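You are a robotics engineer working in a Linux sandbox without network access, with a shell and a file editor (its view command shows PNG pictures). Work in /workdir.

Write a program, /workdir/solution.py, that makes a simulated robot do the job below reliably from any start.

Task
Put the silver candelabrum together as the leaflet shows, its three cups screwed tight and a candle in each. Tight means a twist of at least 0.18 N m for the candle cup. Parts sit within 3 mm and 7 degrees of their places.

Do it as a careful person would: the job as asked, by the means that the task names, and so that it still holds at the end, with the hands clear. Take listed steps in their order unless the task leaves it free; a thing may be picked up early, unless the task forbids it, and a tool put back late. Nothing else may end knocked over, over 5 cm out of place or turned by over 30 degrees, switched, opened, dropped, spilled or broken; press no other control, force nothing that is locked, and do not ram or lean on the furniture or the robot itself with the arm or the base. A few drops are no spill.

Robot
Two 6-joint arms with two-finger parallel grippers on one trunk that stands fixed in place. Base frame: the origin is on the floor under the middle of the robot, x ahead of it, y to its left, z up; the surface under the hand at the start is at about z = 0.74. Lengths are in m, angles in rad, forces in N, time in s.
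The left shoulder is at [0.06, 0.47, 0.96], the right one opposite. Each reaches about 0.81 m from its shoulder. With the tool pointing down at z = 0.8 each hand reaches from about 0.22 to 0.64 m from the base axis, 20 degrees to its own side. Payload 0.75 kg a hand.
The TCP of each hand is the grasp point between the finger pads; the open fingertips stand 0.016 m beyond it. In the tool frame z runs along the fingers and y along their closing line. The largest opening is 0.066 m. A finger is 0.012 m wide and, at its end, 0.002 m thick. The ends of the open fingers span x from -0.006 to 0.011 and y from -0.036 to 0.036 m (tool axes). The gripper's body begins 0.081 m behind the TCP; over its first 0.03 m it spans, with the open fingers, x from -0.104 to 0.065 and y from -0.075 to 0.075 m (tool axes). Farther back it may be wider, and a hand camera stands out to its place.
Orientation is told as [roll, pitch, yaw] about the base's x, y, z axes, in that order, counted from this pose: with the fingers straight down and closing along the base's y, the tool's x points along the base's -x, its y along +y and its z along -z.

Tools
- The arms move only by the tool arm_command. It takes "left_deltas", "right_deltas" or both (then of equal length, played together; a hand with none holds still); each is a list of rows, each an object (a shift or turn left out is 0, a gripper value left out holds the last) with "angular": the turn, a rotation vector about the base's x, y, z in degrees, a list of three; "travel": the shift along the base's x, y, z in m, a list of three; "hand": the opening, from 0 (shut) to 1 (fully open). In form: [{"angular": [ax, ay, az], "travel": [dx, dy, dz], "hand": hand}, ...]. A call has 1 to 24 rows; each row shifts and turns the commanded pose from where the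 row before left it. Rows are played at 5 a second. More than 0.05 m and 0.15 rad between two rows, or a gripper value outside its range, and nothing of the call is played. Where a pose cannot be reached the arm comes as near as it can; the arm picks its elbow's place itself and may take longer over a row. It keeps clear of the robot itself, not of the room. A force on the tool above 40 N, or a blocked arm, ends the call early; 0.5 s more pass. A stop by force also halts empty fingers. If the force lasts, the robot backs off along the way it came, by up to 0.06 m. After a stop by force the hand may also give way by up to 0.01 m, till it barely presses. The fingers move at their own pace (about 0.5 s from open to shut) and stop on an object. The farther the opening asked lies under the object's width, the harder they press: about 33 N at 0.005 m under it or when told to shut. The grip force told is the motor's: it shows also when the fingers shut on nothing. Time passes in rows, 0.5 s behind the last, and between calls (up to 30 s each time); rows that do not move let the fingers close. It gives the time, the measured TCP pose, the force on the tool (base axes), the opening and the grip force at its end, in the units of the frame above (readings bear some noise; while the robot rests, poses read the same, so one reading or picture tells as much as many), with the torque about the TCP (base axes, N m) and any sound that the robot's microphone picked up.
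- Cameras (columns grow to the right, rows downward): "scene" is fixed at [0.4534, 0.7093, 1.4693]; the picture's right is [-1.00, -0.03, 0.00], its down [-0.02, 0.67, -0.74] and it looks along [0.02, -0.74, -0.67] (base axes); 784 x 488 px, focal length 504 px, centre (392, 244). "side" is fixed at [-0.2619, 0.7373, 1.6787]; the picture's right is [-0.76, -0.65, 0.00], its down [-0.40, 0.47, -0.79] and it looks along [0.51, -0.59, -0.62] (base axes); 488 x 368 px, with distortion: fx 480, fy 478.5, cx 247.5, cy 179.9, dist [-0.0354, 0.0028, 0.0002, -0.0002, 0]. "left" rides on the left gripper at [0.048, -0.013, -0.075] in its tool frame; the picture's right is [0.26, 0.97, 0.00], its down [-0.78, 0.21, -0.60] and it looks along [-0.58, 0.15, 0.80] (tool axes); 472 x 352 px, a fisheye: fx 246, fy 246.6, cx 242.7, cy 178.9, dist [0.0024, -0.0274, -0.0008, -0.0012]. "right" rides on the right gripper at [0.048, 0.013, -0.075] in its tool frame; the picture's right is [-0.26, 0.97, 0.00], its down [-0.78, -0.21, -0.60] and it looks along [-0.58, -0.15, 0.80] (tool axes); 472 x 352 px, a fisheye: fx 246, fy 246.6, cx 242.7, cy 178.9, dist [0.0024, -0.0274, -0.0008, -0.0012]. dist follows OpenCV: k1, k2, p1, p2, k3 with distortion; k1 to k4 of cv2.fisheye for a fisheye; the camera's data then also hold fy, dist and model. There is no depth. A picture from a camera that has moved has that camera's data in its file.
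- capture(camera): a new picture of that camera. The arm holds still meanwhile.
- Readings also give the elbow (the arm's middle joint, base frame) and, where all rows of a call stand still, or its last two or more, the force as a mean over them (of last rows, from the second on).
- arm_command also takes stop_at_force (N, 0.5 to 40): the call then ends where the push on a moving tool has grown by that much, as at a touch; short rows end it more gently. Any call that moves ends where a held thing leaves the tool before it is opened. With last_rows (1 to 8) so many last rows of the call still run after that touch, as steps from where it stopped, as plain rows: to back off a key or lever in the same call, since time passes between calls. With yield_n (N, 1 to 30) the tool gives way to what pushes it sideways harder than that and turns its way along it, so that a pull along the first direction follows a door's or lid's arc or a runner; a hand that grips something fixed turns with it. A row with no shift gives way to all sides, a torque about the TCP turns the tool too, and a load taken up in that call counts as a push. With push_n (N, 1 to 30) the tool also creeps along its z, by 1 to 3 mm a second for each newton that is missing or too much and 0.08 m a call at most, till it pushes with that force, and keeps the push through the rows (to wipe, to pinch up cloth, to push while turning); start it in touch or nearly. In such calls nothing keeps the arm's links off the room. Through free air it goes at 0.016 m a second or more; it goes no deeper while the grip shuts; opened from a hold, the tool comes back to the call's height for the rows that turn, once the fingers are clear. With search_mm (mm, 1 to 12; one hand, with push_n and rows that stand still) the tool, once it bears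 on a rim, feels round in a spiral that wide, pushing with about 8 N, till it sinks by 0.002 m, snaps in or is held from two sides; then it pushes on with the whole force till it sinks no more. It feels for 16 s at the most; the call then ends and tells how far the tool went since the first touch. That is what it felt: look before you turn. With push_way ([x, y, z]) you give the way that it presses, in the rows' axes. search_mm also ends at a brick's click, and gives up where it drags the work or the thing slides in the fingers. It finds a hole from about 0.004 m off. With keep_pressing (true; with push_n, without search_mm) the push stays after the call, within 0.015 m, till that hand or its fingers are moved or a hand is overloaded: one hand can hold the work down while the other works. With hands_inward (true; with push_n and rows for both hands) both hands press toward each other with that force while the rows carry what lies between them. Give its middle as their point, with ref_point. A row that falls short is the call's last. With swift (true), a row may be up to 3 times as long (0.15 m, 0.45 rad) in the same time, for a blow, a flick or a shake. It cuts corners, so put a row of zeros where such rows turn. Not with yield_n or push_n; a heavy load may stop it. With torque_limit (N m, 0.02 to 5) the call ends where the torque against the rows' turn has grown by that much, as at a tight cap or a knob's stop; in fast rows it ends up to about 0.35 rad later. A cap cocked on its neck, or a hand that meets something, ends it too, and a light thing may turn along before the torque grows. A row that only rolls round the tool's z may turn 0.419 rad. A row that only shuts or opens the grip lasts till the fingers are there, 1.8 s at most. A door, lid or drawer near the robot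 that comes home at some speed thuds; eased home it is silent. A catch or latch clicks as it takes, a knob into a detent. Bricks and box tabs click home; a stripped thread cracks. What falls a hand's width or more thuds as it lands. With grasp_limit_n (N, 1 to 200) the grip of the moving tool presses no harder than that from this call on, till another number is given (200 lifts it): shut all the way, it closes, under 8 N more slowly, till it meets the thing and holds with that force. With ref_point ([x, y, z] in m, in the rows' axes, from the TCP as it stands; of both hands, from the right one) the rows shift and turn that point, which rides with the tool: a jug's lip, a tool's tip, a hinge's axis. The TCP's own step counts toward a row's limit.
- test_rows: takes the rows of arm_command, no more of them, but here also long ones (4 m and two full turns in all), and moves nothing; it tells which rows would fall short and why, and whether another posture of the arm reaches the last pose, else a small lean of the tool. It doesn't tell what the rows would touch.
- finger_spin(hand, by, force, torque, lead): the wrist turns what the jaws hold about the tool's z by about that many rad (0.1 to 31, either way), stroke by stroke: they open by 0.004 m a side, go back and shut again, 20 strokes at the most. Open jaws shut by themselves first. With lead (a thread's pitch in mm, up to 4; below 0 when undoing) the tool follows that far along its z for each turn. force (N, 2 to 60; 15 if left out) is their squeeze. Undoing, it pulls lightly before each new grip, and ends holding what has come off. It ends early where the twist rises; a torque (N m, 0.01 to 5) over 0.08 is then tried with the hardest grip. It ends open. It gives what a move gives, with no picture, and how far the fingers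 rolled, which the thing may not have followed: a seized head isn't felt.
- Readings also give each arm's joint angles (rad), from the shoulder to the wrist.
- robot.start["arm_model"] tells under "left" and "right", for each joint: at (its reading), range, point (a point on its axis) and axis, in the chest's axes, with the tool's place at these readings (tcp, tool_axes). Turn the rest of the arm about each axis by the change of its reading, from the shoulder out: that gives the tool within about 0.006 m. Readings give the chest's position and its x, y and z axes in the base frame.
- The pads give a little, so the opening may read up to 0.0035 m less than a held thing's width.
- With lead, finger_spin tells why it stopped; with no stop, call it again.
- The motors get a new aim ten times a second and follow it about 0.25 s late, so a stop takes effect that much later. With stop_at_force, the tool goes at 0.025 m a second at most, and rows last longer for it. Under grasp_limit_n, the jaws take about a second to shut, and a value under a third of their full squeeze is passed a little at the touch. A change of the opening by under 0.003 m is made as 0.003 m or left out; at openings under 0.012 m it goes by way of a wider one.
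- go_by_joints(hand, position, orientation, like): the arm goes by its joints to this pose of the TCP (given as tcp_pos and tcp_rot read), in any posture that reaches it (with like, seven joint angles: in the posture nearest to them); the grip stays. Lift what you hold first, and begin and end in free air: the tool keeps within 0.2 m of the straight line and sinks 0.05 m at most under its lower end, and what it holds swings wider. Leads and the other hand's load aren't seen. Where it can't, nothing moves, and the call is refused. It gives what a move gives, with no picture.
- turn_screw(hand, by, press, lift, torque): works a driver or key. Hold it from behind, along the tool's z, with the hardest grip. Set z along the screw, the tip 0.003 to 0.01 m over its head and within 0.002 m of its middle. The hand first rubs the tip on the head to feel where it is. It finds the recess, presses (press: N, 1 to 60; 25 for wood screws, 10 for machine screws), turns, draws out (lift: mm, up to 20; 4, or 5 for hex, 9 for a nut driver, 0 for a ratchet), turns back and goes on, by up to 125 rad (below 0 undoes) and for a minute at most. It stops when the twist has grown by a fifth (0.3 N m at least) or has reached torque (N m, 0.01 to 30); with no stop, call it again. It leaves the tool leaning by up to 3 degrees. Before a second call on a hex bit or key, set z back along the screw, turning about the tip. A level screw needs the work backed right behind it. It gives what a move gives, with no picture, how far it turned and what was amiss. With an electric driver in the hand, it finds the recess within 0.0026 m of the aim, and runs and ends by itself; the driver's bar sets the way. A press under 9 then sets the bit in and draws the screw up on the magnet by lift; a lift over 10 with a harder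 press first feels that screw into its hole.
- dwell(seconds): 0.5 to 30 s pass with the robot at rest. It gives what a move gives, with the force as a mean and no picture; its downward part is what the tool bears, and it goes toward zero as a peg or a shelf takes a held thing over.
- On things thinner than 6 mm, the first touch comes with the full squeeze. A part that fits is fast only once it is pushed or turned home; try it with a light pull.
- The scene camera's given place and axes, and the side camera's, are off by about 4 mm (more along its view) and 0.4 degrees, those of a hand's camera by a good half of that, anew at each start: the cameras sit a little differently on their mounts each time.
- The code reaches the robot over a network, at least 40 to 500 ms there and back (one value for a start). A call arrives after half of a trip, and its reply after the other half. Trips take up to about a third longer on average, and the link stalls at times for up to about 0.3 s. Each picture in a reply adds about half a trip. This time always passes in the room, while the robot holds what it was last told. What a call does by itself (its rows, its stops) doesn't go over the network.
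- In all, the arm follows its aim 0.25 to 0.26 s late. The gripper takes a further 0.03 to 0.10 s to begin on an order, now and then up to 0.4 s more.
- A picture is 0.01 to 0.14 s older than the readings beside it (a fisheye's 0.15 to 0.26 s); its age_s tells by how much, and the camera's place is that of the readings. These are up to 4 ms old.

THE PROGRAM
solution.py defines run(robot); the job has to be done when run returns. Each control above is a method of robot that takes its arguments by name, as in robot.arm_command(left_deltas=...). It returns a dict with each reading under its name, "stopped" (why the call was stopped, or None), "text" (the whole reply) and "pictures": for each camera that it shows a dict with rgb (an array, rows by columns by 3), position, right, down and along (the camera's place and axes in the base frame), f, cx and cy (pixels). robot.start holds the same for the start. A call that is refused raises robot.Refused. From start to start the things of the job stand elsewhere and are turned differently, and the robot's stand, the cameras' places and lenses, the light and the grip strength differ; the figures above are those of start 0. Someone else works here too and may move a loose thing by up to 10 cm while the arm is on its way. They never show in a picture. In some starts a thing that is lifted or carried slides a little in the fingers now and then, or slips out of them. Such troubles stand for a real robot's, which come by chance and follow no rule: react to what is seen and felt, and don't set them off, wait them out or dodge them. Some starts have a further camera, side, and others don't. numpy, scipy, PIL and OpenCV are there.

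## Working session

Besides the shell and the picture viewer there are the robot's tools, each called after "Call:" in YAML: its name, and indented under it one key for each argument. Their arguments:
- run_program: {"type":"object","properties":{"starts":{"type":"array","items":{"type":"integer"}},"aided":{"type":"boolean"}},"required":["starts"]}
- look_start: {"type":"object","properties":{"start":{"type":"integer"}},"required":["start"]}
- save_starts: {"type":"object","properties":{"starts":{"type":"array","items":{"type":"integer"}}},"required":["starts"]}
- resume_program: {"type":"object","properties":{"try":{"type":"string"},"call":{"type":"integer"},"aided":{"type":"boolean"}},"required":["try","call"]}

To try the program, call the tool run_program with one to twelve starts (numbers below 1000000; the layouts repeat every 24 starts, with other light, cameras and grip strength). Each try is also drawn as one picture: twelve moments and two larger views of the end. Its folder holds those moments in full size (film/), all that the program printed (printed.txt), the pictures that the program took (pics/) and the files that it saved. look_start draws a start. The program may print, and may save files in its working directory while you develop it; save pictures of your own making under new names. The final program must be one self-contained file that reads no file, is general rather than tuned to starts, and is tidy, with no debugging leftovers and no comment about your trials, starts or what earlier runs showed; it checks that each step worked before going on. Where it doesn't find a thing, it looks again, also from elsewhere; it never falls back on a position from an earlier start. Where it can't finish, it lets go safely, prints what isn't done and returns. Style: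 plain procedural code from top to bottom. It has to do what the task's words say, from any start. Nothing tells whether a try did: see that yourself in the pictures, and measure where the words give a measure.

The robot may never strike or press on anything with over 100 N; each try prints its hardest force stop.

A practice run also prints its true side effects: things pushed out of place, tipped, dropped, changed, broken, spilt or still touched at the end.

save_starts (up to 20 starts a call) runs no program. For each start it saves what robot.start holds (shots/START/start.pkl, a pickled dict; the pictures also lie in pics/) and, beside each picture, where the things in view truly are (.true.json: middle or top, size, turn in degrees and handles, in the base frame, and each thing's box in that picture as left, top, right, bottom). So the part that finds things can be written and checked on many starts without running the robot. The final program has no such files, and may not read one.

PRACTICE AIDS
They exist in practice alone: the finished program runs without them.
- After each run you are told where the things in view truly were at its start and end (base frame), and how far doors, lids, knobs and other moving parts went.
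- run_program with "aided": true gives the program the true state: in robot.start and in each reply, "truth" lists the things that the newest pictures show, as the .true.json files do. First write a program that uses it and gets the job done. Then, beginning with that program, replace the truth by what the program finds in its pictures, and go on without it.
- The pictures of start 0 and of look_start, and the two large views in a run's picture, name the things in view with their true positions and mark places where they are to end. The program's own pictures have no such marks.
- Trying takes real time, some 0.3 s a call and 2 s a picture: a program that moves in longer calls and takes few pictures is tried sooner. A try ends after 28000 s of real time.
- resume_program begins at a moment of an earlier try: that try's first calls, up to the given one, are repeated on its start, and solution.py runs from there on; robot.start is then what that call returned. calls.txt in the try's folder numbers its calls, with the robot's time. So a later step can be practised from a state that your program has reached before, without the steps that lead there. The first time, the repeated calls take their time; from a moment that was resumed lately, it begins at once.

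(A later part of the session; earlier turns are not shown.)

View /workdir/v/a.png

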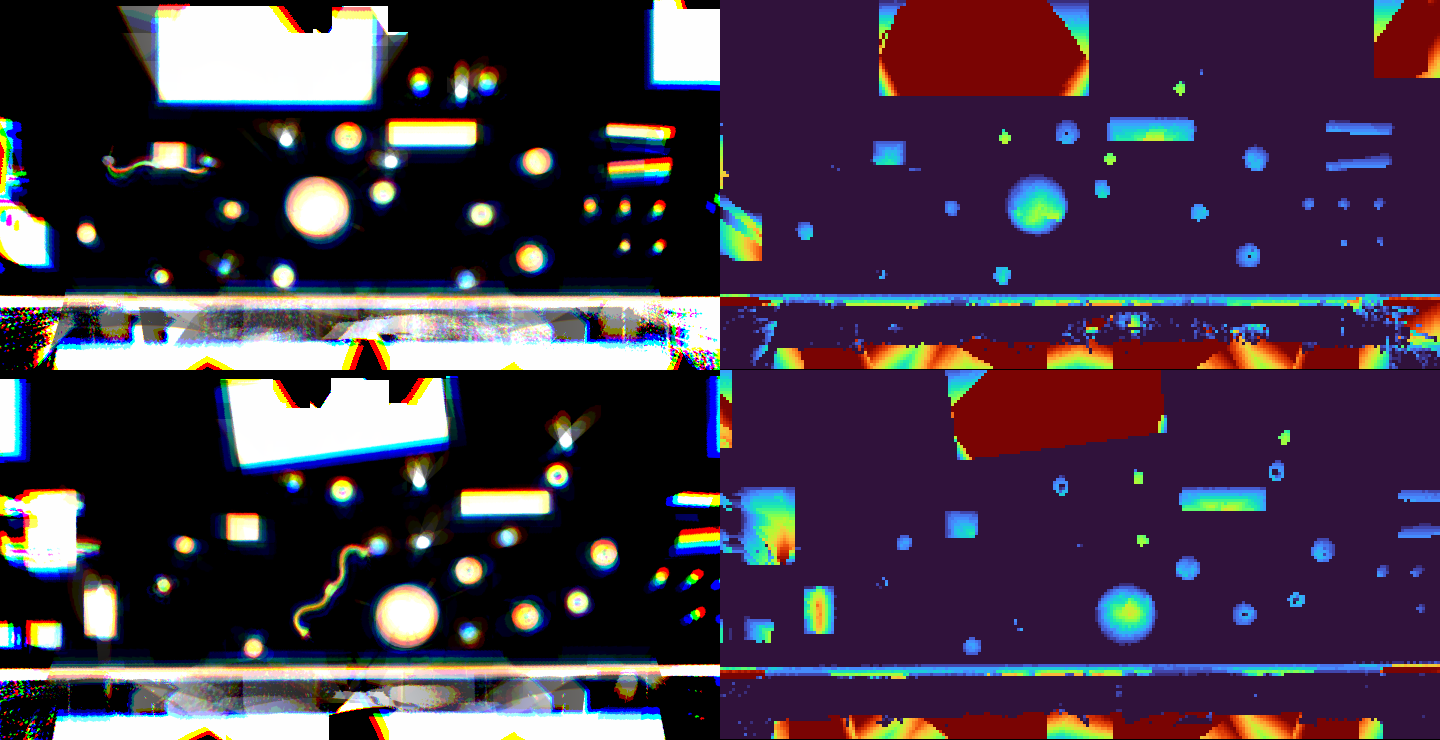

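```bash
cd /workdir; wc -l dev/src/*.py; cat dev/src/a_head.py dev/src/b_kin.py dev/src/c_move.py
```

```text
   49 dev/src/a_head.py
   75 dev/src/b_kin.py
  181 dev/src/c_move.py
   56 dev/src/d_see.py
   33 dev/src/dev_log.py
  169 dev/src/e_shape.py
  134 dev/src/f_survey.py
   22 dev/src/g_find.py
  719 total
"""Put the silver candelabrum together with two soft arms, three cameras and no depth."""
import functools
import itertools

import cv2
import numpy as np
from scipy import ndimage
from scipy.optimize import least_squares
from scipy.spatial.transform import Rotation

ARMS = ("left", "right")
TABLE = 0.74
UP = np.array([0.0, 0.0, 1.0])
state = {}


def unit(v):
    return v / (np.linalg.norm(v, axis=-1, keepdims=True) + 1e-12)


def turn(vector):
    return Rotation.from_rotvec(vector).as_matrix()


def turn_between(before, after):
    return Rotation.from_matrix(after @ before.T).as_rotvec()


def rot_y(a):
    c, s = np.cos(a), np.sin(a)
    return np.array([[c, 0, s], [0, 1, 0], [-s, 0, c]])


def rot_z(a):
    c, s = np.cos(a), np.sin(a)
    return np.array([[c, -s, 0], [s, c, 0], [0, 0, 1]])


def spot(xy, z):
    return np.array([xy[0], xy[1], z])


def gap(a, b):
    return float(np.hypot(a[0] - b[0], a[1] - b[1]))


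def other(arm):
    return "left" if arm == "right" else "right"


# ---------------------------------------------------------------- arm geometry

SHOULDER = {"left": np.array([0.06, 0.47, 0.96]), "right": np.array([0.06, -0.47, 0.96])}
UPPER_ARM = np.array([0.0596, 0.0, 0.3])
FOREARM = 0.3
HAND = 0.1997
DOWN = np.diag([-1.0, 1.0, -1.0])
JOINT_LOW = np.array([-2.9, -1.6, 0.42, -2.95, 0.3, -2.95])
JOINT_HIGH = np.array([2.9, 1.17, 2.7, 2.95, 2.14, 2.95])
MOUNT = {"left": (np.array([0.0477, -0.01255, -0.0751]), turn([-0.5439, -0.4187, 1.2648])),
         "right": (np.array([0.0477, 0.01273, -0.0744]), turn([-0.4483, -0.5824, 1.7599]))}


def attitude(azimuth, lean=0.0, roll=0.0):
    """Fingers down, leaning toward an azimuth, then rolled about their own axis."""
    return rot_z(azimuth) @ rot_y(-lean) @ DOWN @ rot_z(roll)


def bearing(arm, p):
    return float(np.arctan2(p[1] - SHOULDER[arm][1], p[0] - SHOULDER[arm][0]))


def links(arm, q):
    """Elbow, wrist and the tool's axes at these joint angles."""
    upper = rot_z(q[0]) @ rot_y(q[1])
    fore = upper @ rot_y(q[2])
    elbow = SHOULDER[arm] + upper @ UPPER_ARM
    return elbow, elbow + FOREARM * fore[:, 2], fore @ rot_z(q[3]) @ rot_y(q[4]) @ rot_z(q[5])


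def forward(arm, q):
    _, wrist, axes = links(arm, q)
    return wrist + HAND * axes[:, 2], axes


def inverse(arm, p, axes):
    """Joint angles for a pose, elbow up; None if the wrist can't get there."""
    w = p - HAND * axes[:, 2] - SHOULDER[arm]
    upper, crank = np.linalg.norm(UPPER_ARM), np.arctan2(UPPER_ARM[0], UPPER_ARM[2])
    cosine = (w @ w - upper ** 2 - FOREARM ** 2) / (2 * upper * FOREARM)
    if cosine > 1:
        return None
    bend = np.arccos(cosine)
    yaw = np.arctan2(w[1], w[0])
    pitch = np.arctan2(np.hypot(w[0], w[1]), w[2]) - np.arctan2(FOREARM * np.sin(bend), upper + FOREARM * cosine)
    m = (rot_z(yaw) @ rot_y(pitch + bend)).T @ axes
    return np.array([yaw, pitch - crank, bend + crank, np.arctan2(m[1, 2], m[0, 2]),
                     np.arccos(np.clip(m[2, 2], -1, 1)), np.arctan2(m[2, 1], -m[2, 0])])


def true_pose(arm, q, error=None):
    """Where the tool really is. error: joint zeros (6), tilt (2) and shift (3) of the arm, camera mount (6)."""
    e = state["error"][arm] if error is None else error
    p, axes = forward(arm, q + e[:6])
    tilt = turn([e[6], e[7], 0.0])
    return SHOULDER[arm] + e[8:11] + tilt @ (p - SHOULDER[arm]), tilt @ axes


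def true_camera(arm, q, error=None):
    e = state["error"][arm] if error is None else error
    p, axes = true_pose(arm, q, e)
    return p + axes @ (MOUNT[arm][0] + e[14:17]), axes @ turn(e[11:14]) @ MOUNT[arm][1]


def joints_for(arm, p, axes, slack=0.0):
    """Joint readings at which the tool is really at this pose; None near a limit or a singular posture."""
    e = state["error"][arm]
    tilt = turn([e[6], e[7], 0.0])
    q = inverse(arm, SHOULDER[arm] + tilt.T @ (p - SHOULDER[arm] - e[8:11]), tilt.T @ axes)
    if q is None:
        return None
    q = q - e[:6]
    return q if (q > JOINT_LOW - slack).all() and (q < JOINT_HIGH + slack).all() else None


# ---------------------------------------------------------------- moving

STICTION = np.array([0.0028, 0.016, 0.007, 0.0022, 0.004, 0.0033])
OPEN = 0.066


def read_pose(arm):
    reply = state["reply"]
    return np.array(reply[arm + "_tcp_pos"]), Rotation.from_euler("xyz", reply[arm + "_tcp_rot"]).as_matrix() @ DOWN


def read_joints(arm):
    """The mean of the joint readings and of what the pose reading implies."""
    sign = np.array([-1, 1, 1, -1, 1, -1]) if arm == "left" else 1
    read = np.delete(state["reply"][arm + "_joint angles"], 2) * sign
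    implied = inverse(arm, *read_pose(arm))
    return read if implied is None or np.abs(implied - read).max() > 0.012 else (read + implied) / 2


def tool(arm):
    return true_pose(arm, read_joints(arm))


def opening(arm):
    return state["reply"][arm + "_grip_width"]


def droop(arm, q):
    """How far each joint comes to rest beyond its aim under the arm's weight."""
    elbow, wrist, axes = links(arm, q)
    out = np.array([np.cos(q[0]), np.sin(q[0]), 0.0])
    mass = wrist + 0.11 * axes[:, 2]
    load = 9.81 * np.array([0, (mass - SHOULDER[arm]) @ out, (mass - elbow) @ out, 0, 0, 0])
    return load * np.array([0, 0.0046, 0.0012, 0, 0, 0])


def rows_along(arm, aims):
    poses = [state["aim"][arm]] + [forward(arm, q) for q in aims]
    return [{"travel": (b[0] - a[0]).tolist(), "angular": np.degrees(turn_between(a[1], b[1])).tolist()}
            for a, b in zip(poses, poses[1:])]


def command(arm, rows, **options):
    """Play rows and keep track of the commanded pose. Returns whether they all ran."""
    for first in range(0, len(rows), 24):
        batch = rows[first:first + 24]
        reply = state["reply"] = state["robot"].arm_command(**{arm + "_deltas": batch}, **options)
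        short = any("out of reach" in key for key in reply)
        note(arm, len(batch), options, reply["stopped"], [reply[k] for k in reply if "out of reach" in k]) if short or reply["stopped"] else None  # dev
        if reply["stopped"] or short:
            state["aim"][arm] = read_pose(arm)
            return False
        p, axes = state["aim"][arm]
        for row in batch:
            p = p + np.array(row.get("travel", (0, 0, 0)))
            axes = turn(np.radians(row.get("angular", (0, 0, 0)))) @ axes
        state["aim"][arm] = p, axes
    return True


def follow(arm, path, width=None, rest=0, learn=True, **options):
    """Go through these joint readings, aiming ahead of each joint by the pull it needs to move that way."""
    ahead, back = state["pull"][arm]
    way, travelled, aims = np.zeros(6), np.zeros(6), []
    for q, step in zip(path, np.diff([read_joints(arm)] + list(path), axis=0)):
        fresh = (np.abs(step) > 1e-4) & (np.sign(step) != way)
        way = np.where(fresh, np.sign(step), way)
        travelled = np.where(fresh, 0, travelled) + step
        aims.append(q - droop(arm, q) + (ahead + back) / 2 + way * (ahead - back) / 2)
    rows = []
    for row in rows_along(arm, aims):
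        parts = int(max(np.linalg.norm(row["travel"]) / 0.0495, np.linalg.norm(row["angular"]) / 8.5)) + 1
        rows += [{key: [v / parts for v in row[key]] for key in row} for _ in range(parts)]
    rows += [{} for _ in range(rest)]
    if width is not None:
        rows[0]["hand"] = min(width / OPEN, 1.0)
    done = command(arm, rows, **options)
    if done and learn:
        short = 0.6 * np.clip(path[-1] - read_joints(arm), -0.012, 0.012)
        ahead += short * (travelled > 0.0015)
        back += short * (travelled < -0.0015)
    return done


def eased(count):
    """Fractions of a move that start and end gently."""
    speed = np.minimum(np.minimum(np.arange(count) + 0.6, count - np.arange(count) - 0.4), 2.0)
    return np.cumsum(speed) / speed.sum()


def joint_line(arm, start, goal, pace=0.036):
    count = 1
    while True:
        path = [start + (goal - start) * f for f in eased(count)]
        poses = [forward(arm, q) for q in [start] + path]
        excess = max(max(np.linalg.norm(b[0] - a[0]) / pace, np.linalg.norm(turn_between(a[1], b[1])) / (3.3 * pace))
                     for a, b in zip(poses, poses[1:]))
        if excess <= 1:
            return path
        count = max(count + 1, int(count * excess * 0.8))


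def straight_line(arm, start, goal, pace=0.02):
    """Joint readings along a straight line between two true poses; None if the arm can't follow it."""
    shift, spin = goal[0] - start[0], turn_between(start[1], goal[1])
    count = int(max(np.linalg.norm(shift) / pace, np.linalg.norm(spin) / 0.08)) + 2
    path = [joints_for(arm, start[0] + f * shift, turn(f * spin) @ start[1], 0.04) for f in eased(count)]
    if any(q is None for q in path) or np.abs(np.diff(path, axis=0)).max() > 0.5:
        return None
    return path


def glide(arm, p, axes, pace=0.02, **options):
    path = straight_line(arm, tool(arm), (p, axes), pace)
    return path is not None and follow(arm, path, **options)


def carried(arm, point, q=None):
    """Where a point given in the tool's axes is."""
    p, axes = true_pose(arm, read_joints(arm) if q is None else q)
    return p + axes @ point


def trimmed(arm, q, point, target):
    """Bring a point of the tool over a target, mostly with the wrist, whose joints stick the least."""
    weight = np.array([0.12, 0.0, 0.04, 1.0, 1.0, 0.0])
    here = carried(arm, point, q)
    slope = np.array([carried(arm, point, q + 1e-4 * step) - here for step in np.diag(weight)]).T[:2] / 1e-4
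    step = slope.T @ np.linalg.solve(slope @ slope.T + 1e-4 * np.eye(2), (target - here)[:2])
    return q + weight * np.clip(step, -0.05, 0.05)


def plumb(arm, point, target):
    """Joint readings that put a point of the tool on a target nearly straight above or below it."""
    p, axes = tool(arm)
    q = joints_for(arm, p + UP * (target - p - axes @ point)[2], axes, 0.06)
    return read_joints(arm) if q is None else trimmed(arm, q, point, target)


def ease_to(arm, point, target, pace=0.004, **options):
    return follow(arm, joint_line(arm, read_joints(arm), plumb(arm, point, target), pace), **options)


def line_up(arm, point, target, tolerance=0.0004):
    for _ in range(4):
        if gap(carried(arm, point), target) < tolerance:
            break
        follow(arm, [trimmed(arm, read_joints(arm), point, target)])


def feel_in(arm, point, mouth, sink=0.0035):
    """Lower a held part's opening past a mouth; where it rests on the rim, circle lightly until it drops in."""
    pressed = plumb(arm, point, mouth - UP * (sink + 0.0035))
    follow(arm, joint_line(arm, read_joints(arm), pressed, 0.002), learn=False)
    for radius in (0.0, 0.0016, 0.0027, 0.0038):
        if radius:
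            angles = np.arange(14) * np.pi / 6
            ring = mouth + radius * np.stack([np.cos(angles), np.sin(angles), 0 * angles], 1)
            follow(arm, [trimmed(arm, pressed, point, p) for p in ring] + [pressed], learn=False)
        note("   feel", radius, mm(carried(arm, point) - mouth))  # dev
        if carried(arm, point)[2] < mouth[2] - sink:
            return True
    return False


def set_fingers(arm, width, force=None):
    options = {} if force is None else {"grasp_limit_n": force}
    command(arm, [{"hand": min(width / OPEN, 1.0)}, {}], **options)
    return opening(arm)


def take_over(arm):
    """Give the arm an absolute aim, since the commanded pose can't be read."""
    q = read_joints(arm)
    p, axes = forward(arm, q - droop(arm, q))
    angles = Rotation.from_matrix(axes @ DOWN).as_euler("xyz")
    state["reply"] = state["robot"].go_by_joints(hand=arm, position=p.tolist(), orientation=angles.tolist(),
                                                 like=state["reply"][arm + "_joint angles"])
    state["aim"][arm] = p, axes
```

```bash
cd /workdir; cat dev/src/d_see.py dev/src/e_shape.py dev/src/f_survey.py dev/src/g_find.py
```

```text
# ---------------------------------------------------------------- pictures

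FINGER_TIP = np.array([[x, y, z] for z, xs, ys in ((0.016, (-0.003, 0.008), (0.0005, 0.002)),
                                                   (-0.034, (-0.018, 0.021), (0.001, 0.018)),
                                                   (-0.060, (-0.024, 0.028), (0.0015, 0.018)))
                       for x in xs for y in ys])
KNUCKLE = np.array([[x, y, z] for z, xs, ys in ((-0.033, (-0.018, 0.019), (0.002, 0.026)),
                                                (-0.044, (-0.020, 0.027), (0.002, 0.028)),
                                                (-0.072, (-0.024, 0.028), (0.002, 0.032)))
                    for x in xs for y in ys])


def project(view, points):
    x, y, z = np.moveaxis((points - view["origin"]) @ view["axes"], -1, 0)
    fx, fy, cx, cy, k1, k2, k3, k4 = view["lens"]
    radius = np.hypot(x, y) + 1e-12
    angle = np.minimum(np.arctan2(radius, z), 1.5)
    square = angle * angle
    scale = angle * (1 + square * (k1 + square * (k2 + square * (k3 + square * k4)))) / radius
    return np.stack([fx * scale * x + cx, fy * scale * y + cy], -1)


def sample(image, pixels):
    flat = pixels.reshape(-1, 2).astype(np.float32)
    padded = np.concatenate([flat, np.zeros((512 - len(flat) % 512, 2), np.float32)]).reshape(-1, 512, 2)
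    values = cv2.remap(image, padded, None, cv2.INTER_LINEAR)
    return values.reshape(-1, *image.shape[2:])[:len(flat)].reshape(*pixels.shape[:-1], *image.shape[2:])


def clear_of_fingers(view, width):
    """The pixels that show neither the fingers nor the lens's dark corners."""
    mask = np.zeros(view["rgb"].shape[:2], np.uint8)
    cv2.circle(mask, (int(view["lens"][2]), int(view["lens"][3])), 246, 1, -1)
    mask[[0, 1, -2, -1]] = mask[:, [0, 1, -2, -1]] = 0
    p, axes = true_pose(view["arm"], view["q"])
    for side in (1, -1):
        for corners in (FINGER_TIP, KNUCKLE):
            corners = (corners + [0, width / 2, 0]) * [1, side, 1]
            between = (corners[:, None, None] + np.linspace(0, 1, 5)[:, None] * (corners - corners[:, None])[:, :, None])
            pixels = project(view, p + between.reshape(-1, 3) @ axes.T)
            cv2.fillConvexPoly(mask, cv2.convexHull(np.round(pixels).astype(np.int32)), 0)
    return cv2.erode(mask, np.ones((5, 5), np.uint8)).astype(np.float32)


def make_view(arm, picture):
    view = {"arm": arm, "q": read_joints(arm), "rgb": picture["rgb"].astype(np.float32),
            "lens": (picture["f"], picture["fy"], picture["cx"], picture["cy"], *picture["dist"][:4])}
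    view["origin"], view["axes"] = true_camera(arm, view["q"])
    view["clear"] = clear_of_fingers(view, opening(arm))
    return view


def take_view(arm):
    return make_view(arm, snap(arm, "view")["pictures"][arm])  # dev
    return make_view(arm, state["robot"].capture(camera=arm)["pictures"][arm])

# ---------------------------------------------------------------- the parts' shapes

# Half sections in mm as (radius, height): up the outside, then down the inside.
SECTION = {
    "foot": [(62, 0), (62, 2), (58, 6), (44, 11), (17, 23), (17, 26), (3, 26), (3, 163), (0, 163), (0, 0)],
    "collar": [(18.2, 0), (18.2, 3.5), (12, 7), (12, 9), (18.2, 12.5), (18.2, 16), (3.4, 16), (3.4, 0)],
    "stem": [(11, 0), (16, 5), (18.8, 12), (19.2, 19), (17.5, 27), (14, 37), (11, 44), (12, 45), (12, 48),
             (3.4, 48), (3.4, 0)],
    "knop": [(10.3, 0), (14.5, 4), (16.2, 9), (14.5, 14), (10.3, 18), (3.4, 18), (3.4, 0)],
    "riser": [(12.2, 0), (12.2, 2), (8.8, 5), (8.8, 21), (12.2, 24), (12.2, 26), (3.4, 26), (3.4, 0)],
    "pan": [(22, 0), (26, 3), (26.5, 10), (24.3, 10), (23, 3), (3.4, 2), (3.4, 0)],
    "cup": [(11.5, 0), (11.5, 2), (8, 6), (14, 11), (16.8, 19), (17.3, 36), (13.7, 36), (13.2, 15), (3, 13), (3, 0)],
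    "nozzle": [(12.3, 0), (12.3, 17.5), (19, 18.5), (20, 20.5), (19.6, 22), (11.6, 22), (10.8, 20.5), (10.8, 2),
               (0, 2), (0, 0)],
    "candle": [(9.3, 0), (10.1, 16), (10.1, 42), (10.1, 67), (4, 78), (0, 78), (0, 0)],
    "hub": [(12.5, -9), (12.5, 9), (3.4, 9), (3.4, -9)],
    "seat": [(4, 0), (12, 12), (12, 13), (3, 13), (3, 24.5), (0, 24.5), (0, 0)],
}
# The corners of each section that show as sharp rings.
RINGS = {"foot": (1, 5), "collar": (0, 5, 6, 7), "stem": (0, 8, 9, 10), "knop": (0, 4, 5, 6), "riser": (0, 5, 6, 7),
         "pan": (0, 2, 5), "cup": (0, 5, 6), "nozzle": (0, 4, 5), "candle": (0,), "hub": (0, 1), "seat": (2,)}
TUBE = np.array([(13, 1.5), (18, 3.5), (25, 4.5), (33, 3.5), (40, 0), (48, -6.5), (55, -13.5), (62, -19), (70, -22),
                 (78, -22.5), (86, -20.5), (93, -16), (98, -9), (100, -1)]) / 1000
TUBE_RADIUS = 0.004
SPAN = 0.1


def section(kind):
    return np.array(SECTION[kind], float) / 1000


def height(kind):
    return section(kind)[:, 1].max()


def radius(kind):
    return section(kind)[:, 0].max()


@functools.cache
def solid(kind):
    """The section drawn at four pixels to the mm, a little thinned."""
    image = np.zeros((800, 280), np.uint8)
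    cv2.fillPoly(image, [np.round(section(kind) * 4000 + [0, 60]).astype(np.int32)], 1)
    return cv2.erode(image, np.ones((5, 5), np.uint8)).astype(np.float32)


def unhidden(kind, points, eye):
    reach = np.linspace(0.0015, 2.2 * radius(kind) + 0.5 * height(kind), 40)
    rays = points[:, None] + reach[:, None] * unit(eye - points)[:, None]
    pixels = np.stack([np.hypot(rays[..., 0], rays[..., 1]), rays[..., 2] + 0.015], -1) * 4000
    return sample(solid(kind), pixels).max(1) < 0.5


def round_edges(kind, eye, flanks):
    """Points, tangents and outward directions of the edges that a turned part shows to an eye, in its own axes."""
    corners = section(kind)
    found = []
    for index in RINGS[kind]:
        r, z = corners[index]
        if not flanks and z < corners[RINGS[kind], 1].max() - 0.009 and kind != "foot":
            continue
        angles = np.linspace(0, 2 * np.pi, int(np.clip(r * 2400, 12, 64)), endpoint=False)
        out = np.stack([np.cos(angles), np.sin(angles), 0 * angles], 1)
        outer = kind == "foot" or index <= np.argmax(corners[:, 1])
        found.append((r * out + z * UP, np.cross(UP, out), out if outer else -out))
    last = np.argmax(corners[:, 1]) if flanks else 0
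    for (r0, z0), (r1, z1) in zip(corners[:last], corners[1:last + 1]):
        length = np.hypot(r1 - r0, z1 - z0)
        count = int(length / 0.0025) + 1
        along = (np.arange(count) + 0.5) / count
        r, z = r0 + along * (r1 - r0), z0 + along * (z1 - z0)
        cosine = (r + (r1 - r0) / (z1 - z0 + 1e-9) * (eye[2] - z)) / (np.hypot(eye[0], eye[1]) + 1e-9)
        seen = np.abs(cosine) < 0.95
        for side in (1, -1):
            angles = np.arctan2(eye[1], eye[0]) + side * np.arccos(cosine[seen])
            out = np.stack([np.cos(angles), np.sin(angles), 0 * angles], 1)
            found.append((r[seen, None] * out + z[seen, None] * UP, ((r1 - r0) * out + (z1 - z0) * UP) / length, out))
    points, tangents, outward = (np.concatenate(column) for column in zip(*found))
    seen = unhidden(kind, points, eye)
    return points[seen], tangents[seen], outward[seen]


def branch_edges(eye, flanks):
    found = [round_edges("hub", eye, True)]
    for side in (1, -1):
        end = np.array([side * SPAN, 0, 0])
        points, tangents, outward = round_edges("seat", eye - end, flanks)
        found.append((points + end, tangents, outward))
        line = np.insert(TUBE, 1, 0, axis=1) * [side, 1, 1]
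        middle, along = (line[2:] + line[1:-1]) / 2, unit(line[2:] - line[1:-1])
        across = unit(np.cross(along, eye - middle))
        found += [(middle + TUBE_RADIUS * out, along, out) for out in (across, -across)]
    return tuple(np.concatenate(column) for column in zip(*found))


def find_edges(view, points, tangents, outward, window):
    """Search across each predicted edge. Gives the pixels found, the normals and how marked each edge is."""
    pixels = project(view, points)
    along = unit(project(view, points + 1e-4 * tangents) - pixels)
    normals = np.stack([along[:, 1], -along[:, 0]], 1)
    normals *= np.where(((project(view, points + 1e-4 * outward) - pixels) * normals).sum(1) < 0, -1, 1)[:, None]
    steps = np.arange(-window - 1.75, window + 1.76, 0.25)
    lines = pixels[:, None] + steps[:, None] * normals[:, None]
    colours = (sample(view["rgb"], lines + 0.6 * along[:, None]) + sample(view["rgb"], lines - 0.6 * along[:, None])) / 2
    fall = colours[:, :-6] - colours[:, 6:]
    strength = np.linalg.norm(fall, axis=2) / (np.linalg.norm(colours, axis=2).mean(1, keepdims=True) + 40)
    strength *= np.where(fall[..., 0] > 0.5 * fall[..., 1], 1.0, 0.4)
    steps = steps[3:-3]
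    peaks = (strength >= np.roll(strength, 1, 1)) & (strength >= np.roll(strength, -1, 1)) & (np.abs(steps) <= window)
    merit = peaks * np.sqrt(strength) * np.exp(-0.5 * (steps / window) ** 2)
    best = merit.argmax(1)
    top = strength[np.arange(len(best)), best] * (merit.max(1) > 0)
    weights = np.maximum(strength - 0.7 * top[:, None], 0) * (np.abs(steps - steps[best, None]) < 1.1)
    offsets = (weights * steps).sum(1) / (weights.sum(1) + 1e-9)
    return pixels + offsets[:, None] * normals, normals, top ** 2 / (top ** 2 + 0.08 ** 2)


def visible_edges(view, kind, p, axes, flanks):
    eye = (view["origin"] - p) @ axes
    points, tangents, outward = branch_edges(eye, flanks) if kind == "branch" else round_edges(kind, eye, flanks)
    clear = sample(view["clear"], project(view, p + points @ axes.T)) > 0.99
    return points[clear], tangents[clear], outward[clear]


def fit(views, kind, pose, freedom, slack=0.004, flanks=False):
    """Move a part's outline onto the edges in the views.

    freedom: rows of (shift, turn about the part's origin) in the base's axes, each one standard deviation long.
    slack: how far off the pose may be. Returns the pose, the share of the outline confirmed and its count of points.
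    """
    x = np.zeros(len(freedom) + 1)

    def posed(values):
        step = values[:-1] @ freedom
        return pose[0] + step[:3], turn(step[3:]) @ pose[1]

    share, count = 0.0, 0
    for narrowing in (1.0, 0.6, 0.3, 0.0, 0.0):
        poses = [posed(x)] + [posed(x + 0.01 * step) for step in np.eye(len(x))[:-1]]
        p, axes = poses[0]
        rows = []
        for view in views:
            points, tangents, outward = visible_edges(view, kind, p, axes, flanks)
            if len(points) < 6:
                continue
            window = float(np.clip(narrowing * slack * view["lens"][0] / np.linalg.norm(view["origin"] - p), 1.5, 16))
            found, normals, marked = find_edges(view, p + points @ axes.T, tangents @ axes.T, outward @ axes.T, window)
            misses = np.array([((project(view, a + points @ b.T) - found) * normals).sum(1) for a, b in poses])
            slopes = np.c_[(misses[1:] - misses[0]).T / 0.01, np.full(len(points), 0.25)]
            rows.append((misses[0] + 0.25 * x[-1], slopes, marked, np.full(len(points), window)))
        if not rows:
            return pose, 0.0, 0
        misses, slopes, marked, windows = (np.concatenate(column) for column in zip(*rows))
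        step = np.zeros(len(x))
        for spread in (0.8, 0.5, 0.3, 0.3):
            weights = marked / (1 + ((misses + slopes @ step) / (spread * windows)) ** 2) ** 2
            step = -np.linalg.solve(slopes.T * weights @ slopes + np.eye(len(x)), slopes.T * weights @ misses + x)
        x += step
        share, count = float(np.mean(marked * np.exp(-((misses + slopes @ step) / 0.8) ** 2))), len(misses)
    return posed(x), share, count


def loose(shift, spin=(0, 0, 0), axes=np.eye(3), about=np.zeros(3)):
    """Freedom to shift along and turn about some axes, the turns through a point measured from the part's origin."""
    rows = [np.r_[size * axis, 0, 0, 0] for size, axis in zip(shift, axes.T) if size]
    rows += [size * np.r_[np.cross(about, axis), axis] for size, axis in zip(spin, axes.T) if size]
    return np.array(rows)

# ---------------------------------------------------------------- survey and calibration

# Poses of the left hand, mirrored for the right: x, y, z, then azimuth, lean and roll in degrees.
SURVEY = [(0.36, 0.22, 1.04, -80, 40, -120), (0.28, 0.48, 1.00, -20, 40, -120), (0.58, 0.44, 0.97, -50, 40, -120),
          (0.58, 0.24, 1.04, -80, 30, -120), (0.52, 0.20, 1.00, -50, 30, -120), (0.50, 0.04, 0.97, -90, 30, -120),
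          (0.48, 0.14, 0.97, 70, 0, 0), (0.36, 0.04, 0.97, 40, 40, 120), (0.50, 0.20, 1.04, 60, 40, 120),
          (0.52, 0.16, 0.97, -80, 0, 0), (0.26, 0.02, 0.97, -20, 0, 0), (0.58, 0.44, 1.00, -60, 0, 0),
          (0.58, 0.50, 1.04, -100, 0, 0), (0.36, 0.52, 0.97, -110, 0, 0), (0.28, 0.52, 1.04, -90, 0, 0),
          (0.24, 0.34, 1.04, -30, 10, 0)]
SIDE = {"left": 1, "right": -1}


def parking(arm):
    return joints_for(arm, SHOULDER[arm] + [0.2, 0.06 * SIDE[arm], 0.1], DOWN)


def survey_joints(arm, pose):
    x, y, z, azimuth, lean, roll = pose
    side = SIDE[arm]
    return joints_for(arm, np.array([x, side * y, z]), attitude(*np.radians([side * azimuth, lean, side * roll])), 0.2)


def survey(arm):
    views = []
    for pose in SURVEY:
        follow(arm, joint_line(arm, read_joints(arm), survey_joints(arm, pose)), rest=2)
        views.append(take_view(arm))
    follow(arm, joint_line(arm, read_joints(arm), parking(arm)))
    return views


def plane(centre, half, step, z):
    """A level grid of points: rows run along x, columns along y."""
    xs, ys = (c + np.arange(-round(h / step), round(h / step) + 1) * step for c, h in zip(centre, half))
    return np.stack(np.meshgrid(xs, ys, [z], indexing="ij"), -1)[:, :, 0].astype(np.float32)


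def learn_mat(arm, views):
    """The mat's colour in this arm's camera."""
    ground = plane((0.45, 0.0), (0.15, 0.5), 0.01, TABLE).reshape(-1, 3)
    colours = []
    for view in views:
        pixels = project(view, ground[np.linalg.norm(ground - view["origin"], axis=1) < 0.45])
        colours.append(sample(view["rgb"], pixels)[sample(view["clear"], pixels) > 0.99])
    colours = np.log(np.concatenate(colours) + 4)
    state["mat"][arm] = np.median(colours - colours[:, 1:2], axis=0) + np.median(colours[:, 1])


def tints(view):
    """Per pixel, compared with the mat: how much redder, brighter and bluer it is."""
    if "tints" not in view:
        logs = np.log(cv2.GaussianBlur(view["rgb"], (0, 0), 0.7) + 4) - state["mat"][view["arm"]].astype(np.float32)
        view["tints"] = logs - logs[..., 1:2] * np.float32([1, 0, 1])
    return view["tints"]


def bare_mat(view):
    red, bright, blue = np.moveaxis(tints(view), -1, 0)
    return (red < 0.11) & (np.abs(blue) < 0.14) & (bright > -0.8) & (bright < 0.6)


def grain(view, ground):
    """The mat's mottle as seen from straight above, and where it shows."""
    pixels = project(view, ground)
    mask = cv2.erode(cv2.medianBlur(bare_mat(view).astype(np.uint8), 5), np.ones((7, 7), np.uint8)) * view["clear"]
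    drop = view["origin"][2] - TABLE
    shown = (sample(mask, pixels) > 0.99) & (np.linalg.norm(ground - view["origin"], axis=2) < 1.6 * drop)
    shown = shown.astype(np.float32)
    level = sample(np.log(view["rgb"].sum(2) + 10), pixels) * shown
    fine, coarse = (cv2.GaussianBlur(level, (0, 0), s) / (cv2.GaussianBlur(shown, (0, 0), s) + 1e-4) for s in (0.9, 3.5))
    shown = cv2.erode(shown, np.ones((5, 5), np.uint8))
    detail = (fine - coarse) * shown
    return np.tanh(detail / (2.5 * np.median(np.abs(detail[shown > 0])) + 1e-6)) if shown.any() else shown, shown


def best_shift(patch, around):
    scores = cv2.matchTemplate(around, patch, cv2.TM_CCORR)
    _, top, _, (j, i) = cv2.minMaxLoc(scores)
    if not (0 < i < len(scores) - 1 and 0 < j < len(scores) - 1):
        return None, 0.0
    under = around[i:i + len(patch), j:j + len(patch)]
    likeness = top / (np.sqrt((patch ** 2).sum() * (under ** 2).sum()) + 1e-9)
    lines = scores[i - 1:i + 2, j], scores[i, j - 1:j + 2]
    fine = np.array([0.5 * (a - c) / (a - 2 * b + c - 1e-9) for a, b, c in lines])
    return np.array([i, j]) + fine - len(scores) // 2, likeness


def mat_matches(views, half, search, step=0.0015):
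    """Rays of two views that meet the same bit of mat."""
    ground = plane((0.48, 0.0), (0.33, 0.7), step, TABLE)
    grains = [grain(view, ground) for view in views]
    half, search = round(half / step), round(search / step)
    wide = half + search
    matches = []
    for i, j in itertools.product(*(range(wide, size - wide, round(1.4 * half)) for size in ground.shape[:2])):
        inner, outer = (np.s_[i - n:i + n + 1, j - n:j + n + 1] for n in (half, wide))
        seen = [k for k, (_, shown) in enumerate(grains) if shown[inner].mean() > 0.5]
        seen.sort(key=lambda k: np.linalg.norm(views[k]["origin"] - ground[i, j]))
        for a, b in itertools.combinations(seen[:6], 2):
            shift, likeness = best_shift(grains[a][0][inner], grains[b][0][outer])
            if likeness > 0.25:
                ends = zip((a, b), (ground[i, j], ground[i, j] + spot(shift * step, 0)))
                matches.append(((a, b), [(p - views[k]["origin"]) @ views[k]["axes"] for k, p in ends], likeness))
    return tuple(np.array(column) for column in zip(*matches))


def calibrate(views):
    """Find each arm's errors from the mat's mottle, which every view has to show in the same place."""
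    spread = np.tile(np.r_[[0.012] * 3, [0.04] * 3, 0.007, 0.007, [0.006] * 3, [0.004] * 3, [0.002] * 3], 2)

    def cameras(x):
        errors = dict(zip(ARMS, (x * spread).reshape(2, -1)))
        return [np.array(c) for c in zip(*(true_camera(v["arm"], v["q"], errors[v["arm"]]) for v in views))]

    def misses(x, pairs, rays):
        origins, axes = (c[pairs] for c in cameras(x))
        rays = np.einsum("npij,npj->npi", axes, rays)
        hits = origins[..., :2] + rays[..., :2] * (TABLE - origins[..., 2:]) / rays[..., 2:]
        return hits[:, 0] - hits[:, 1]

    x = np.zeros(len(spread))
    for half, search, noise in ((0.04, 0.045, 0.003), (0.036, 0.02, 0.002), (0.03, 0.007, 0.0012), (0.03, 0.004, 0.001)):
        pairs, rays, likeness = mat_matches(views, half, search)
        for tolerance in np.geomspace(search, noise, 6):
            now = misses(x, pairs, rays)
            slopes = np.array([misses(x + 1e-3 * e, pairs, rays) - now for e in np.eye(len(x))]).reshape(len(x), -1) / 1e-3
            weights = np.repeat(likeness ** 2 / (noise * (1 + (now ** 2).sum(1) / tolerance ** 2)) ** 2, 2)
            x -= np.linalg.solve(slopes * weights @ slopes.T + np.eye(len(x)), slopes * weights @ now.ravel() + x)
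        state["error"] = dict(zip(ARMS, (x * spread).reshape(2, -1)))
        for view, origin, axes in zip(views, *cameras(x)):
            view["origin"], view["axes"] = origin, axes
        note("calibrate", len(pairs), mm(np.percentile(np.linalg.norm(now, axis=1), [25, 50, 75])), np.median(likeness).round(2))  # dev
    return float(np.median(np.linalg.norm(now, axis=1)))

# ---------------------------------------------------------------- finding things

CORNER = np.array([0.12, -0.72, TABLE])
EXTENT = np.array([0.74, 1.44])


def fuse(views, step, levels, reach):
    """For each cell of a grid over the table, the share of the views that show something other than mat there."""
    shape = (*np.round(EXTENT / step).astype(int), len(levels))
    votes, weights = np.zeros(shape, np.float32), np.zeros(shape, np.float32)
    for view in views:
        low, high = (np.clip(np.round((view["origin"] - CORNER + d)[:2] / step).astype(int), 0, shape[:2]) for d in (-reach, reach))
        xs, ys = (CORNER[k] + step * np.arange(low[k], high[k]) for k in (0, 1))
        cells = np.stack(np.meshgrid(xs, ys, TABLE + levels, indexing="ij"), -1).astype(np.float32)
        single = dict(view, origin=view["origin"].astype(np.float32), axes=view["axes"].astype(np.float32))
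        marks = sample(np.dstack([~bare_mat(view) * view["clear"], view["clear"]]), project(single, cells))
        rays = single["origin"] - cells
        weight = np.maximum(rays[..., 2], 0) / (rays ** 2).sum(-1) ** 1.5
        votes[low[0]:high[0], low[1]:high[1]] += weight * marks[..., 0]
        weights[low[0]:high[0], low[1]:high[1]] += weight * marks[..., 1]
    return votes / (weights + 1e-6), weights
```

```bash
cd /workdir; cat dev/lib.py dev/src/dev_log.py dev/ecommon.py dev/e8.py dev/ex.sh; nproc; free -g
```

```text
import sys,pickle,json,glob
sys.path.insert(0,'/workdir/dev')
for f in ('a_head','b_kin','c_move','d_see','e_shape','f_survey','g_find'): exec(open(f'/workdir/dev/src/{f}.py').read())
import vis
from sheet import sheet
np.set_printoptions(precision=4, suppress=True, linewidth=200)
CAL=pickle.load(open('/workdir/dev/cal.pkl','rb'))
def truecam(l,s):
    c=vis.camera(l['pic']); h=l['cam']
    if h in ARMS:
        state['reply']=l['r']; q=read_joints(h); c['o'],c['R']=true_camera(h,q,CAL[s,h]); c['q']=q
    return c
def ortho(c,o,u,v,nu,nv,res):
    a,b=np.meshgrid((np.arange(nu)-nu/2+.5)*res,(nv/2-.5-np.arange(nv))*res)
    P=o+a[...,None]*u+b[...,None]*v
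    return np.clip(vis.sample(c['img'],vis.project(c,P)),0,255).astype(np.uint8)
def grid(im,res,step=0.01):
    im=im.copy(); nv,nu=im.shape[:2]; k=step/res
    for i in range(-40,41):
        for j in range(-40,41):
            x,y=int(round(nu/2+i*k)),int(round(nv/2+j*k))
            if 0<=x<nu and 0<=y<nv: cv2.circle(im,(x,y),2 if i%5==0 and j%5==0 else 1,(255,0,255) if i and j else (0,255,255),-1)
    return im
def note(*a): print(*a)
def mm(v): return np.round(np.asarray(v) * 1000, 1)
def view_of(l):
    state['reply']=l['r']; return make_view(l['cam'],l['pic'])
def use_cal(s): state['error']={h:CAL[s,h].copy() for h in ARMS}
def overlay(view,kind,pose,flanks=True,size=220,half=None):
    pts,_,_=visible_edges(view,kind,*pose,flanks)
    if not len(pts): return np.zeros((size,size,3),np.uint8)
    uv=project(view,pose[0]+pts@pose[1].T); c=(uv.max(0)+uv.min(0))/2; h=half or max((uv.max(0)-uv.min(0)).max()*0.65,12); k=size/(2*h)
    M=np.array([[k,0,size/2-k*c[0]],[0,k,size/2-k*c[1]]]); im=cv2.warpAffine(np.clip(255*(view['rgb']/255)**.8,0,255).astype(np.uint8),M,(size,size),flags=cv2.INTER_CUBIC)
    for u in uv@M[:,:2].T+M[:,2]: cv2.circle(im,(int(u[0]*4),int(u[1]*4)),4,(255,0,255),-1,cv2.LINE_AA,2)
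    return im
def load_survey(run,cal=None):
    L=pickle.load(open(f'/workdir/runs/{run}/log.pkl','rb')); state['mat']={}
    state['error']=cal or {h:np.zeros(17) for h in ARMS}
    V=[view_of(l) for l in L if l['cam'] in ARMS][:32]
    for h in ARMS: learn_mat(h,[v for v in V if v['arm']==h])
    T={}
    for l in L[:33]:
        for t in l['truth'] or []: T.setdefault((t['name'],tuple(t['centre'])),t)
    return V,list(T.values())
def kind_of(t): return [k for k in list(SECTION)+['branch'] if k in t['name'].split()[-1]][0] if t['name'].split()[-1] in list(SECTION)+['branch'] else None
CAL2=pickle.load(open('/workdir/dev/cal2.pkl','rb'))
def cal_survey(s): return load_survey(f'012_start{s}',{h:CAL2[s,h].copy() for h in ARMS})
def top(a): return np.ascontiguousarray(a[::-1,::-1])

import pickle, time, sys, traceback
np.set_printoptions(precision=4, suppress=True, linewidth=200)
LOG = []
def note(*a):
    if "out" not in state: state["out"] = open("out.txt", "w")
    print("%6.1f" % state["reply"].get("t", 0), *a, file=state["out"], flush=True)
def mm(v): return np.round(np.asarray(v) * 1000, 1)
def snap(cam, tag=""):
    x = state["robot"].capture(camera=cam)
    LOG.append(dict(cam=cam, tag=tag, pic=x["pictures"][cam], truth=x.get("truth"), r={k: v for k, v in state["reply"].items() if k not in ("pictures", "truth", "text")}))
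    return x
def truth(name, cam="scene"):
    return [t for t in snap(cam, "truth")["truth"] if name in t["name"]]
def extra():
    return [l for l in state["reply"]["text"].split("\n") if not l.startswith(("left_", "right_", "chest", "t:")) and "allow a turn" not in l]
def dump(): pickle.dump(LOG, open("log.pkl", "wb"))
def begin(robot, s):
    cal = pickle.load(open("/workdir/dev/cal.pkl", "rb"))
    state.update(robot=robot, reply=robot.start, error={h: cal.get((s, h), np.zeros(17)) for h in ARMS}, pull={h: np.array([STICTION, -STICTION]) for h in ARMS}, aim={})
    for h in ARMS:
        a = read_pose(h)[0]; take_over(h); note("take_over", h, mm(read_pose(h)[0] - a), extra())
def swing(h, p, axes, **kw):
    q = joints_for(h, np.array(p), axes); assert q is not None, (h, p)
    return follow(h, joint_line(h, read_joints(h), q), **kw)
def home(h): swing(h, SHOULDER[h] + [0.25, 0, 0.06], DOWN)
def report(h, p, axes, tag=""):
    a, b = tool(h); note(tag, h, "miss", mm(a - p), np.degrees(turn_between(axes, b)).round(1), "F", state["reply"][h + "_contact_force"], "w", opening(h), state["reply"][h + "_finger_force"])
def run(robot):
    try: main(robot)
    except Exception: note(traceback.format_exc()); print("CRASH")
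    dump()


PAD = np.array([0.003, 0, 0.008])
def rep(h, point, target, tag):
    note(tag, h, "miss", mm(carried(h, point) - target), "F", state["reply"][h + "_contact_force"], "w", opening(h), state["reply"][h + "_finger_force"])
def arrive(h, point, target, axes):
    glide(h, target + UP * 0.025 - axes @ point, axes, 0.015); rep(h, point, target, " 25")
    glide(h, target + UP * 0.010 - axes @ point, axes, 0.005); rep(h, point, target, " 10")
    ease_to(h, point, target); rep(h, point, target, "  0"); t = state["reply"]["t"]
    line_up(h, point, target); rep(h, point, target, "  lined %.1f" % (state["reply"]["t"] - t))
def pick(h, xy, z, axes, width, force=25, pad=PAD):
    p = spot(xy, z) - axes @ pad
    swing(h, spot(p, 0.97), axes, width=width)
    arrive(h, pad, spot(xy, z), axes); snap(h, "at")
    set_fingers(h, 0, force); rep(h, pad, spot(xy, z), "shut"); snap(h, "shut")
    return p
def show(*names):
    for t in snap("scene")["truth"]:
        if any(n in t["name"] for n in names): note("   ", t["name"], t["centre"], t["yaw"], t["tilt"], t["foot_top_z"])
def thread(h, point, mouth, B, seat, watch=True):
    swing(h, mouth + UP * .045 - B @ point, B)
    arrive(h, point, mouth + UP * .003, B); snap(h, "over"); snap(other(h), "over")
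    ok = feel_in(h, point, mouth); snap(other(h), "felt")
    if not ok: raise RuntimeError("not in")
    here = carried(h, point)
    while here[2] > seat + .004:
        t = spot(here, max(seat, here[2] - .02)); ease_to(h, point, t, 0.005, learn=False); rep(h, point, spot(mouth, t[2]), "  down")
        z = carried(h, point)[2]
        if z > here[2] - .002: break
        here = spot(here, z)
def away(h, width, back=0.04, top=0.98):
    set_fingers(h, width); p, B = tool(h); glide(h, p - B[:, 2] * back, B, 0.01); glide(h, spot(p - B[:, 2] * back, top), B)
def choose(h, xy, z, lean, top=0.97, offs=(0, 20, -20, 40, -40, 60, -60, 80, -80)):
    for o in offs:
        A = attitude(bearing(h, xy) + np.radians(o), np.radians(lean))
        if all(joints_for(h, spot(xy, zz) - A @ PAD, A) is not None for zz in (z, (z + top) / 2, top)): return A
    raise RuntimeError("no attitude %s %s" % (h, xy))
def main(robot):
    begin(robot, -1)
    for h in ARMS: follow(h, joint_line(h, read_joints(h), parking(h)), width=OPEN)
    snap("scene", "first")
    for h in ARMS: survey(h)
cd /workdir; cat dev/src/[a-z]_*.py dev/src/dev_log.py "$@" > solution.py; python3 -m py_compile solution.py
2
               total        used        free      shared  buff/cache   available
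Mem:               3           0           3           0           0           3
Swap:              0           0           0
```

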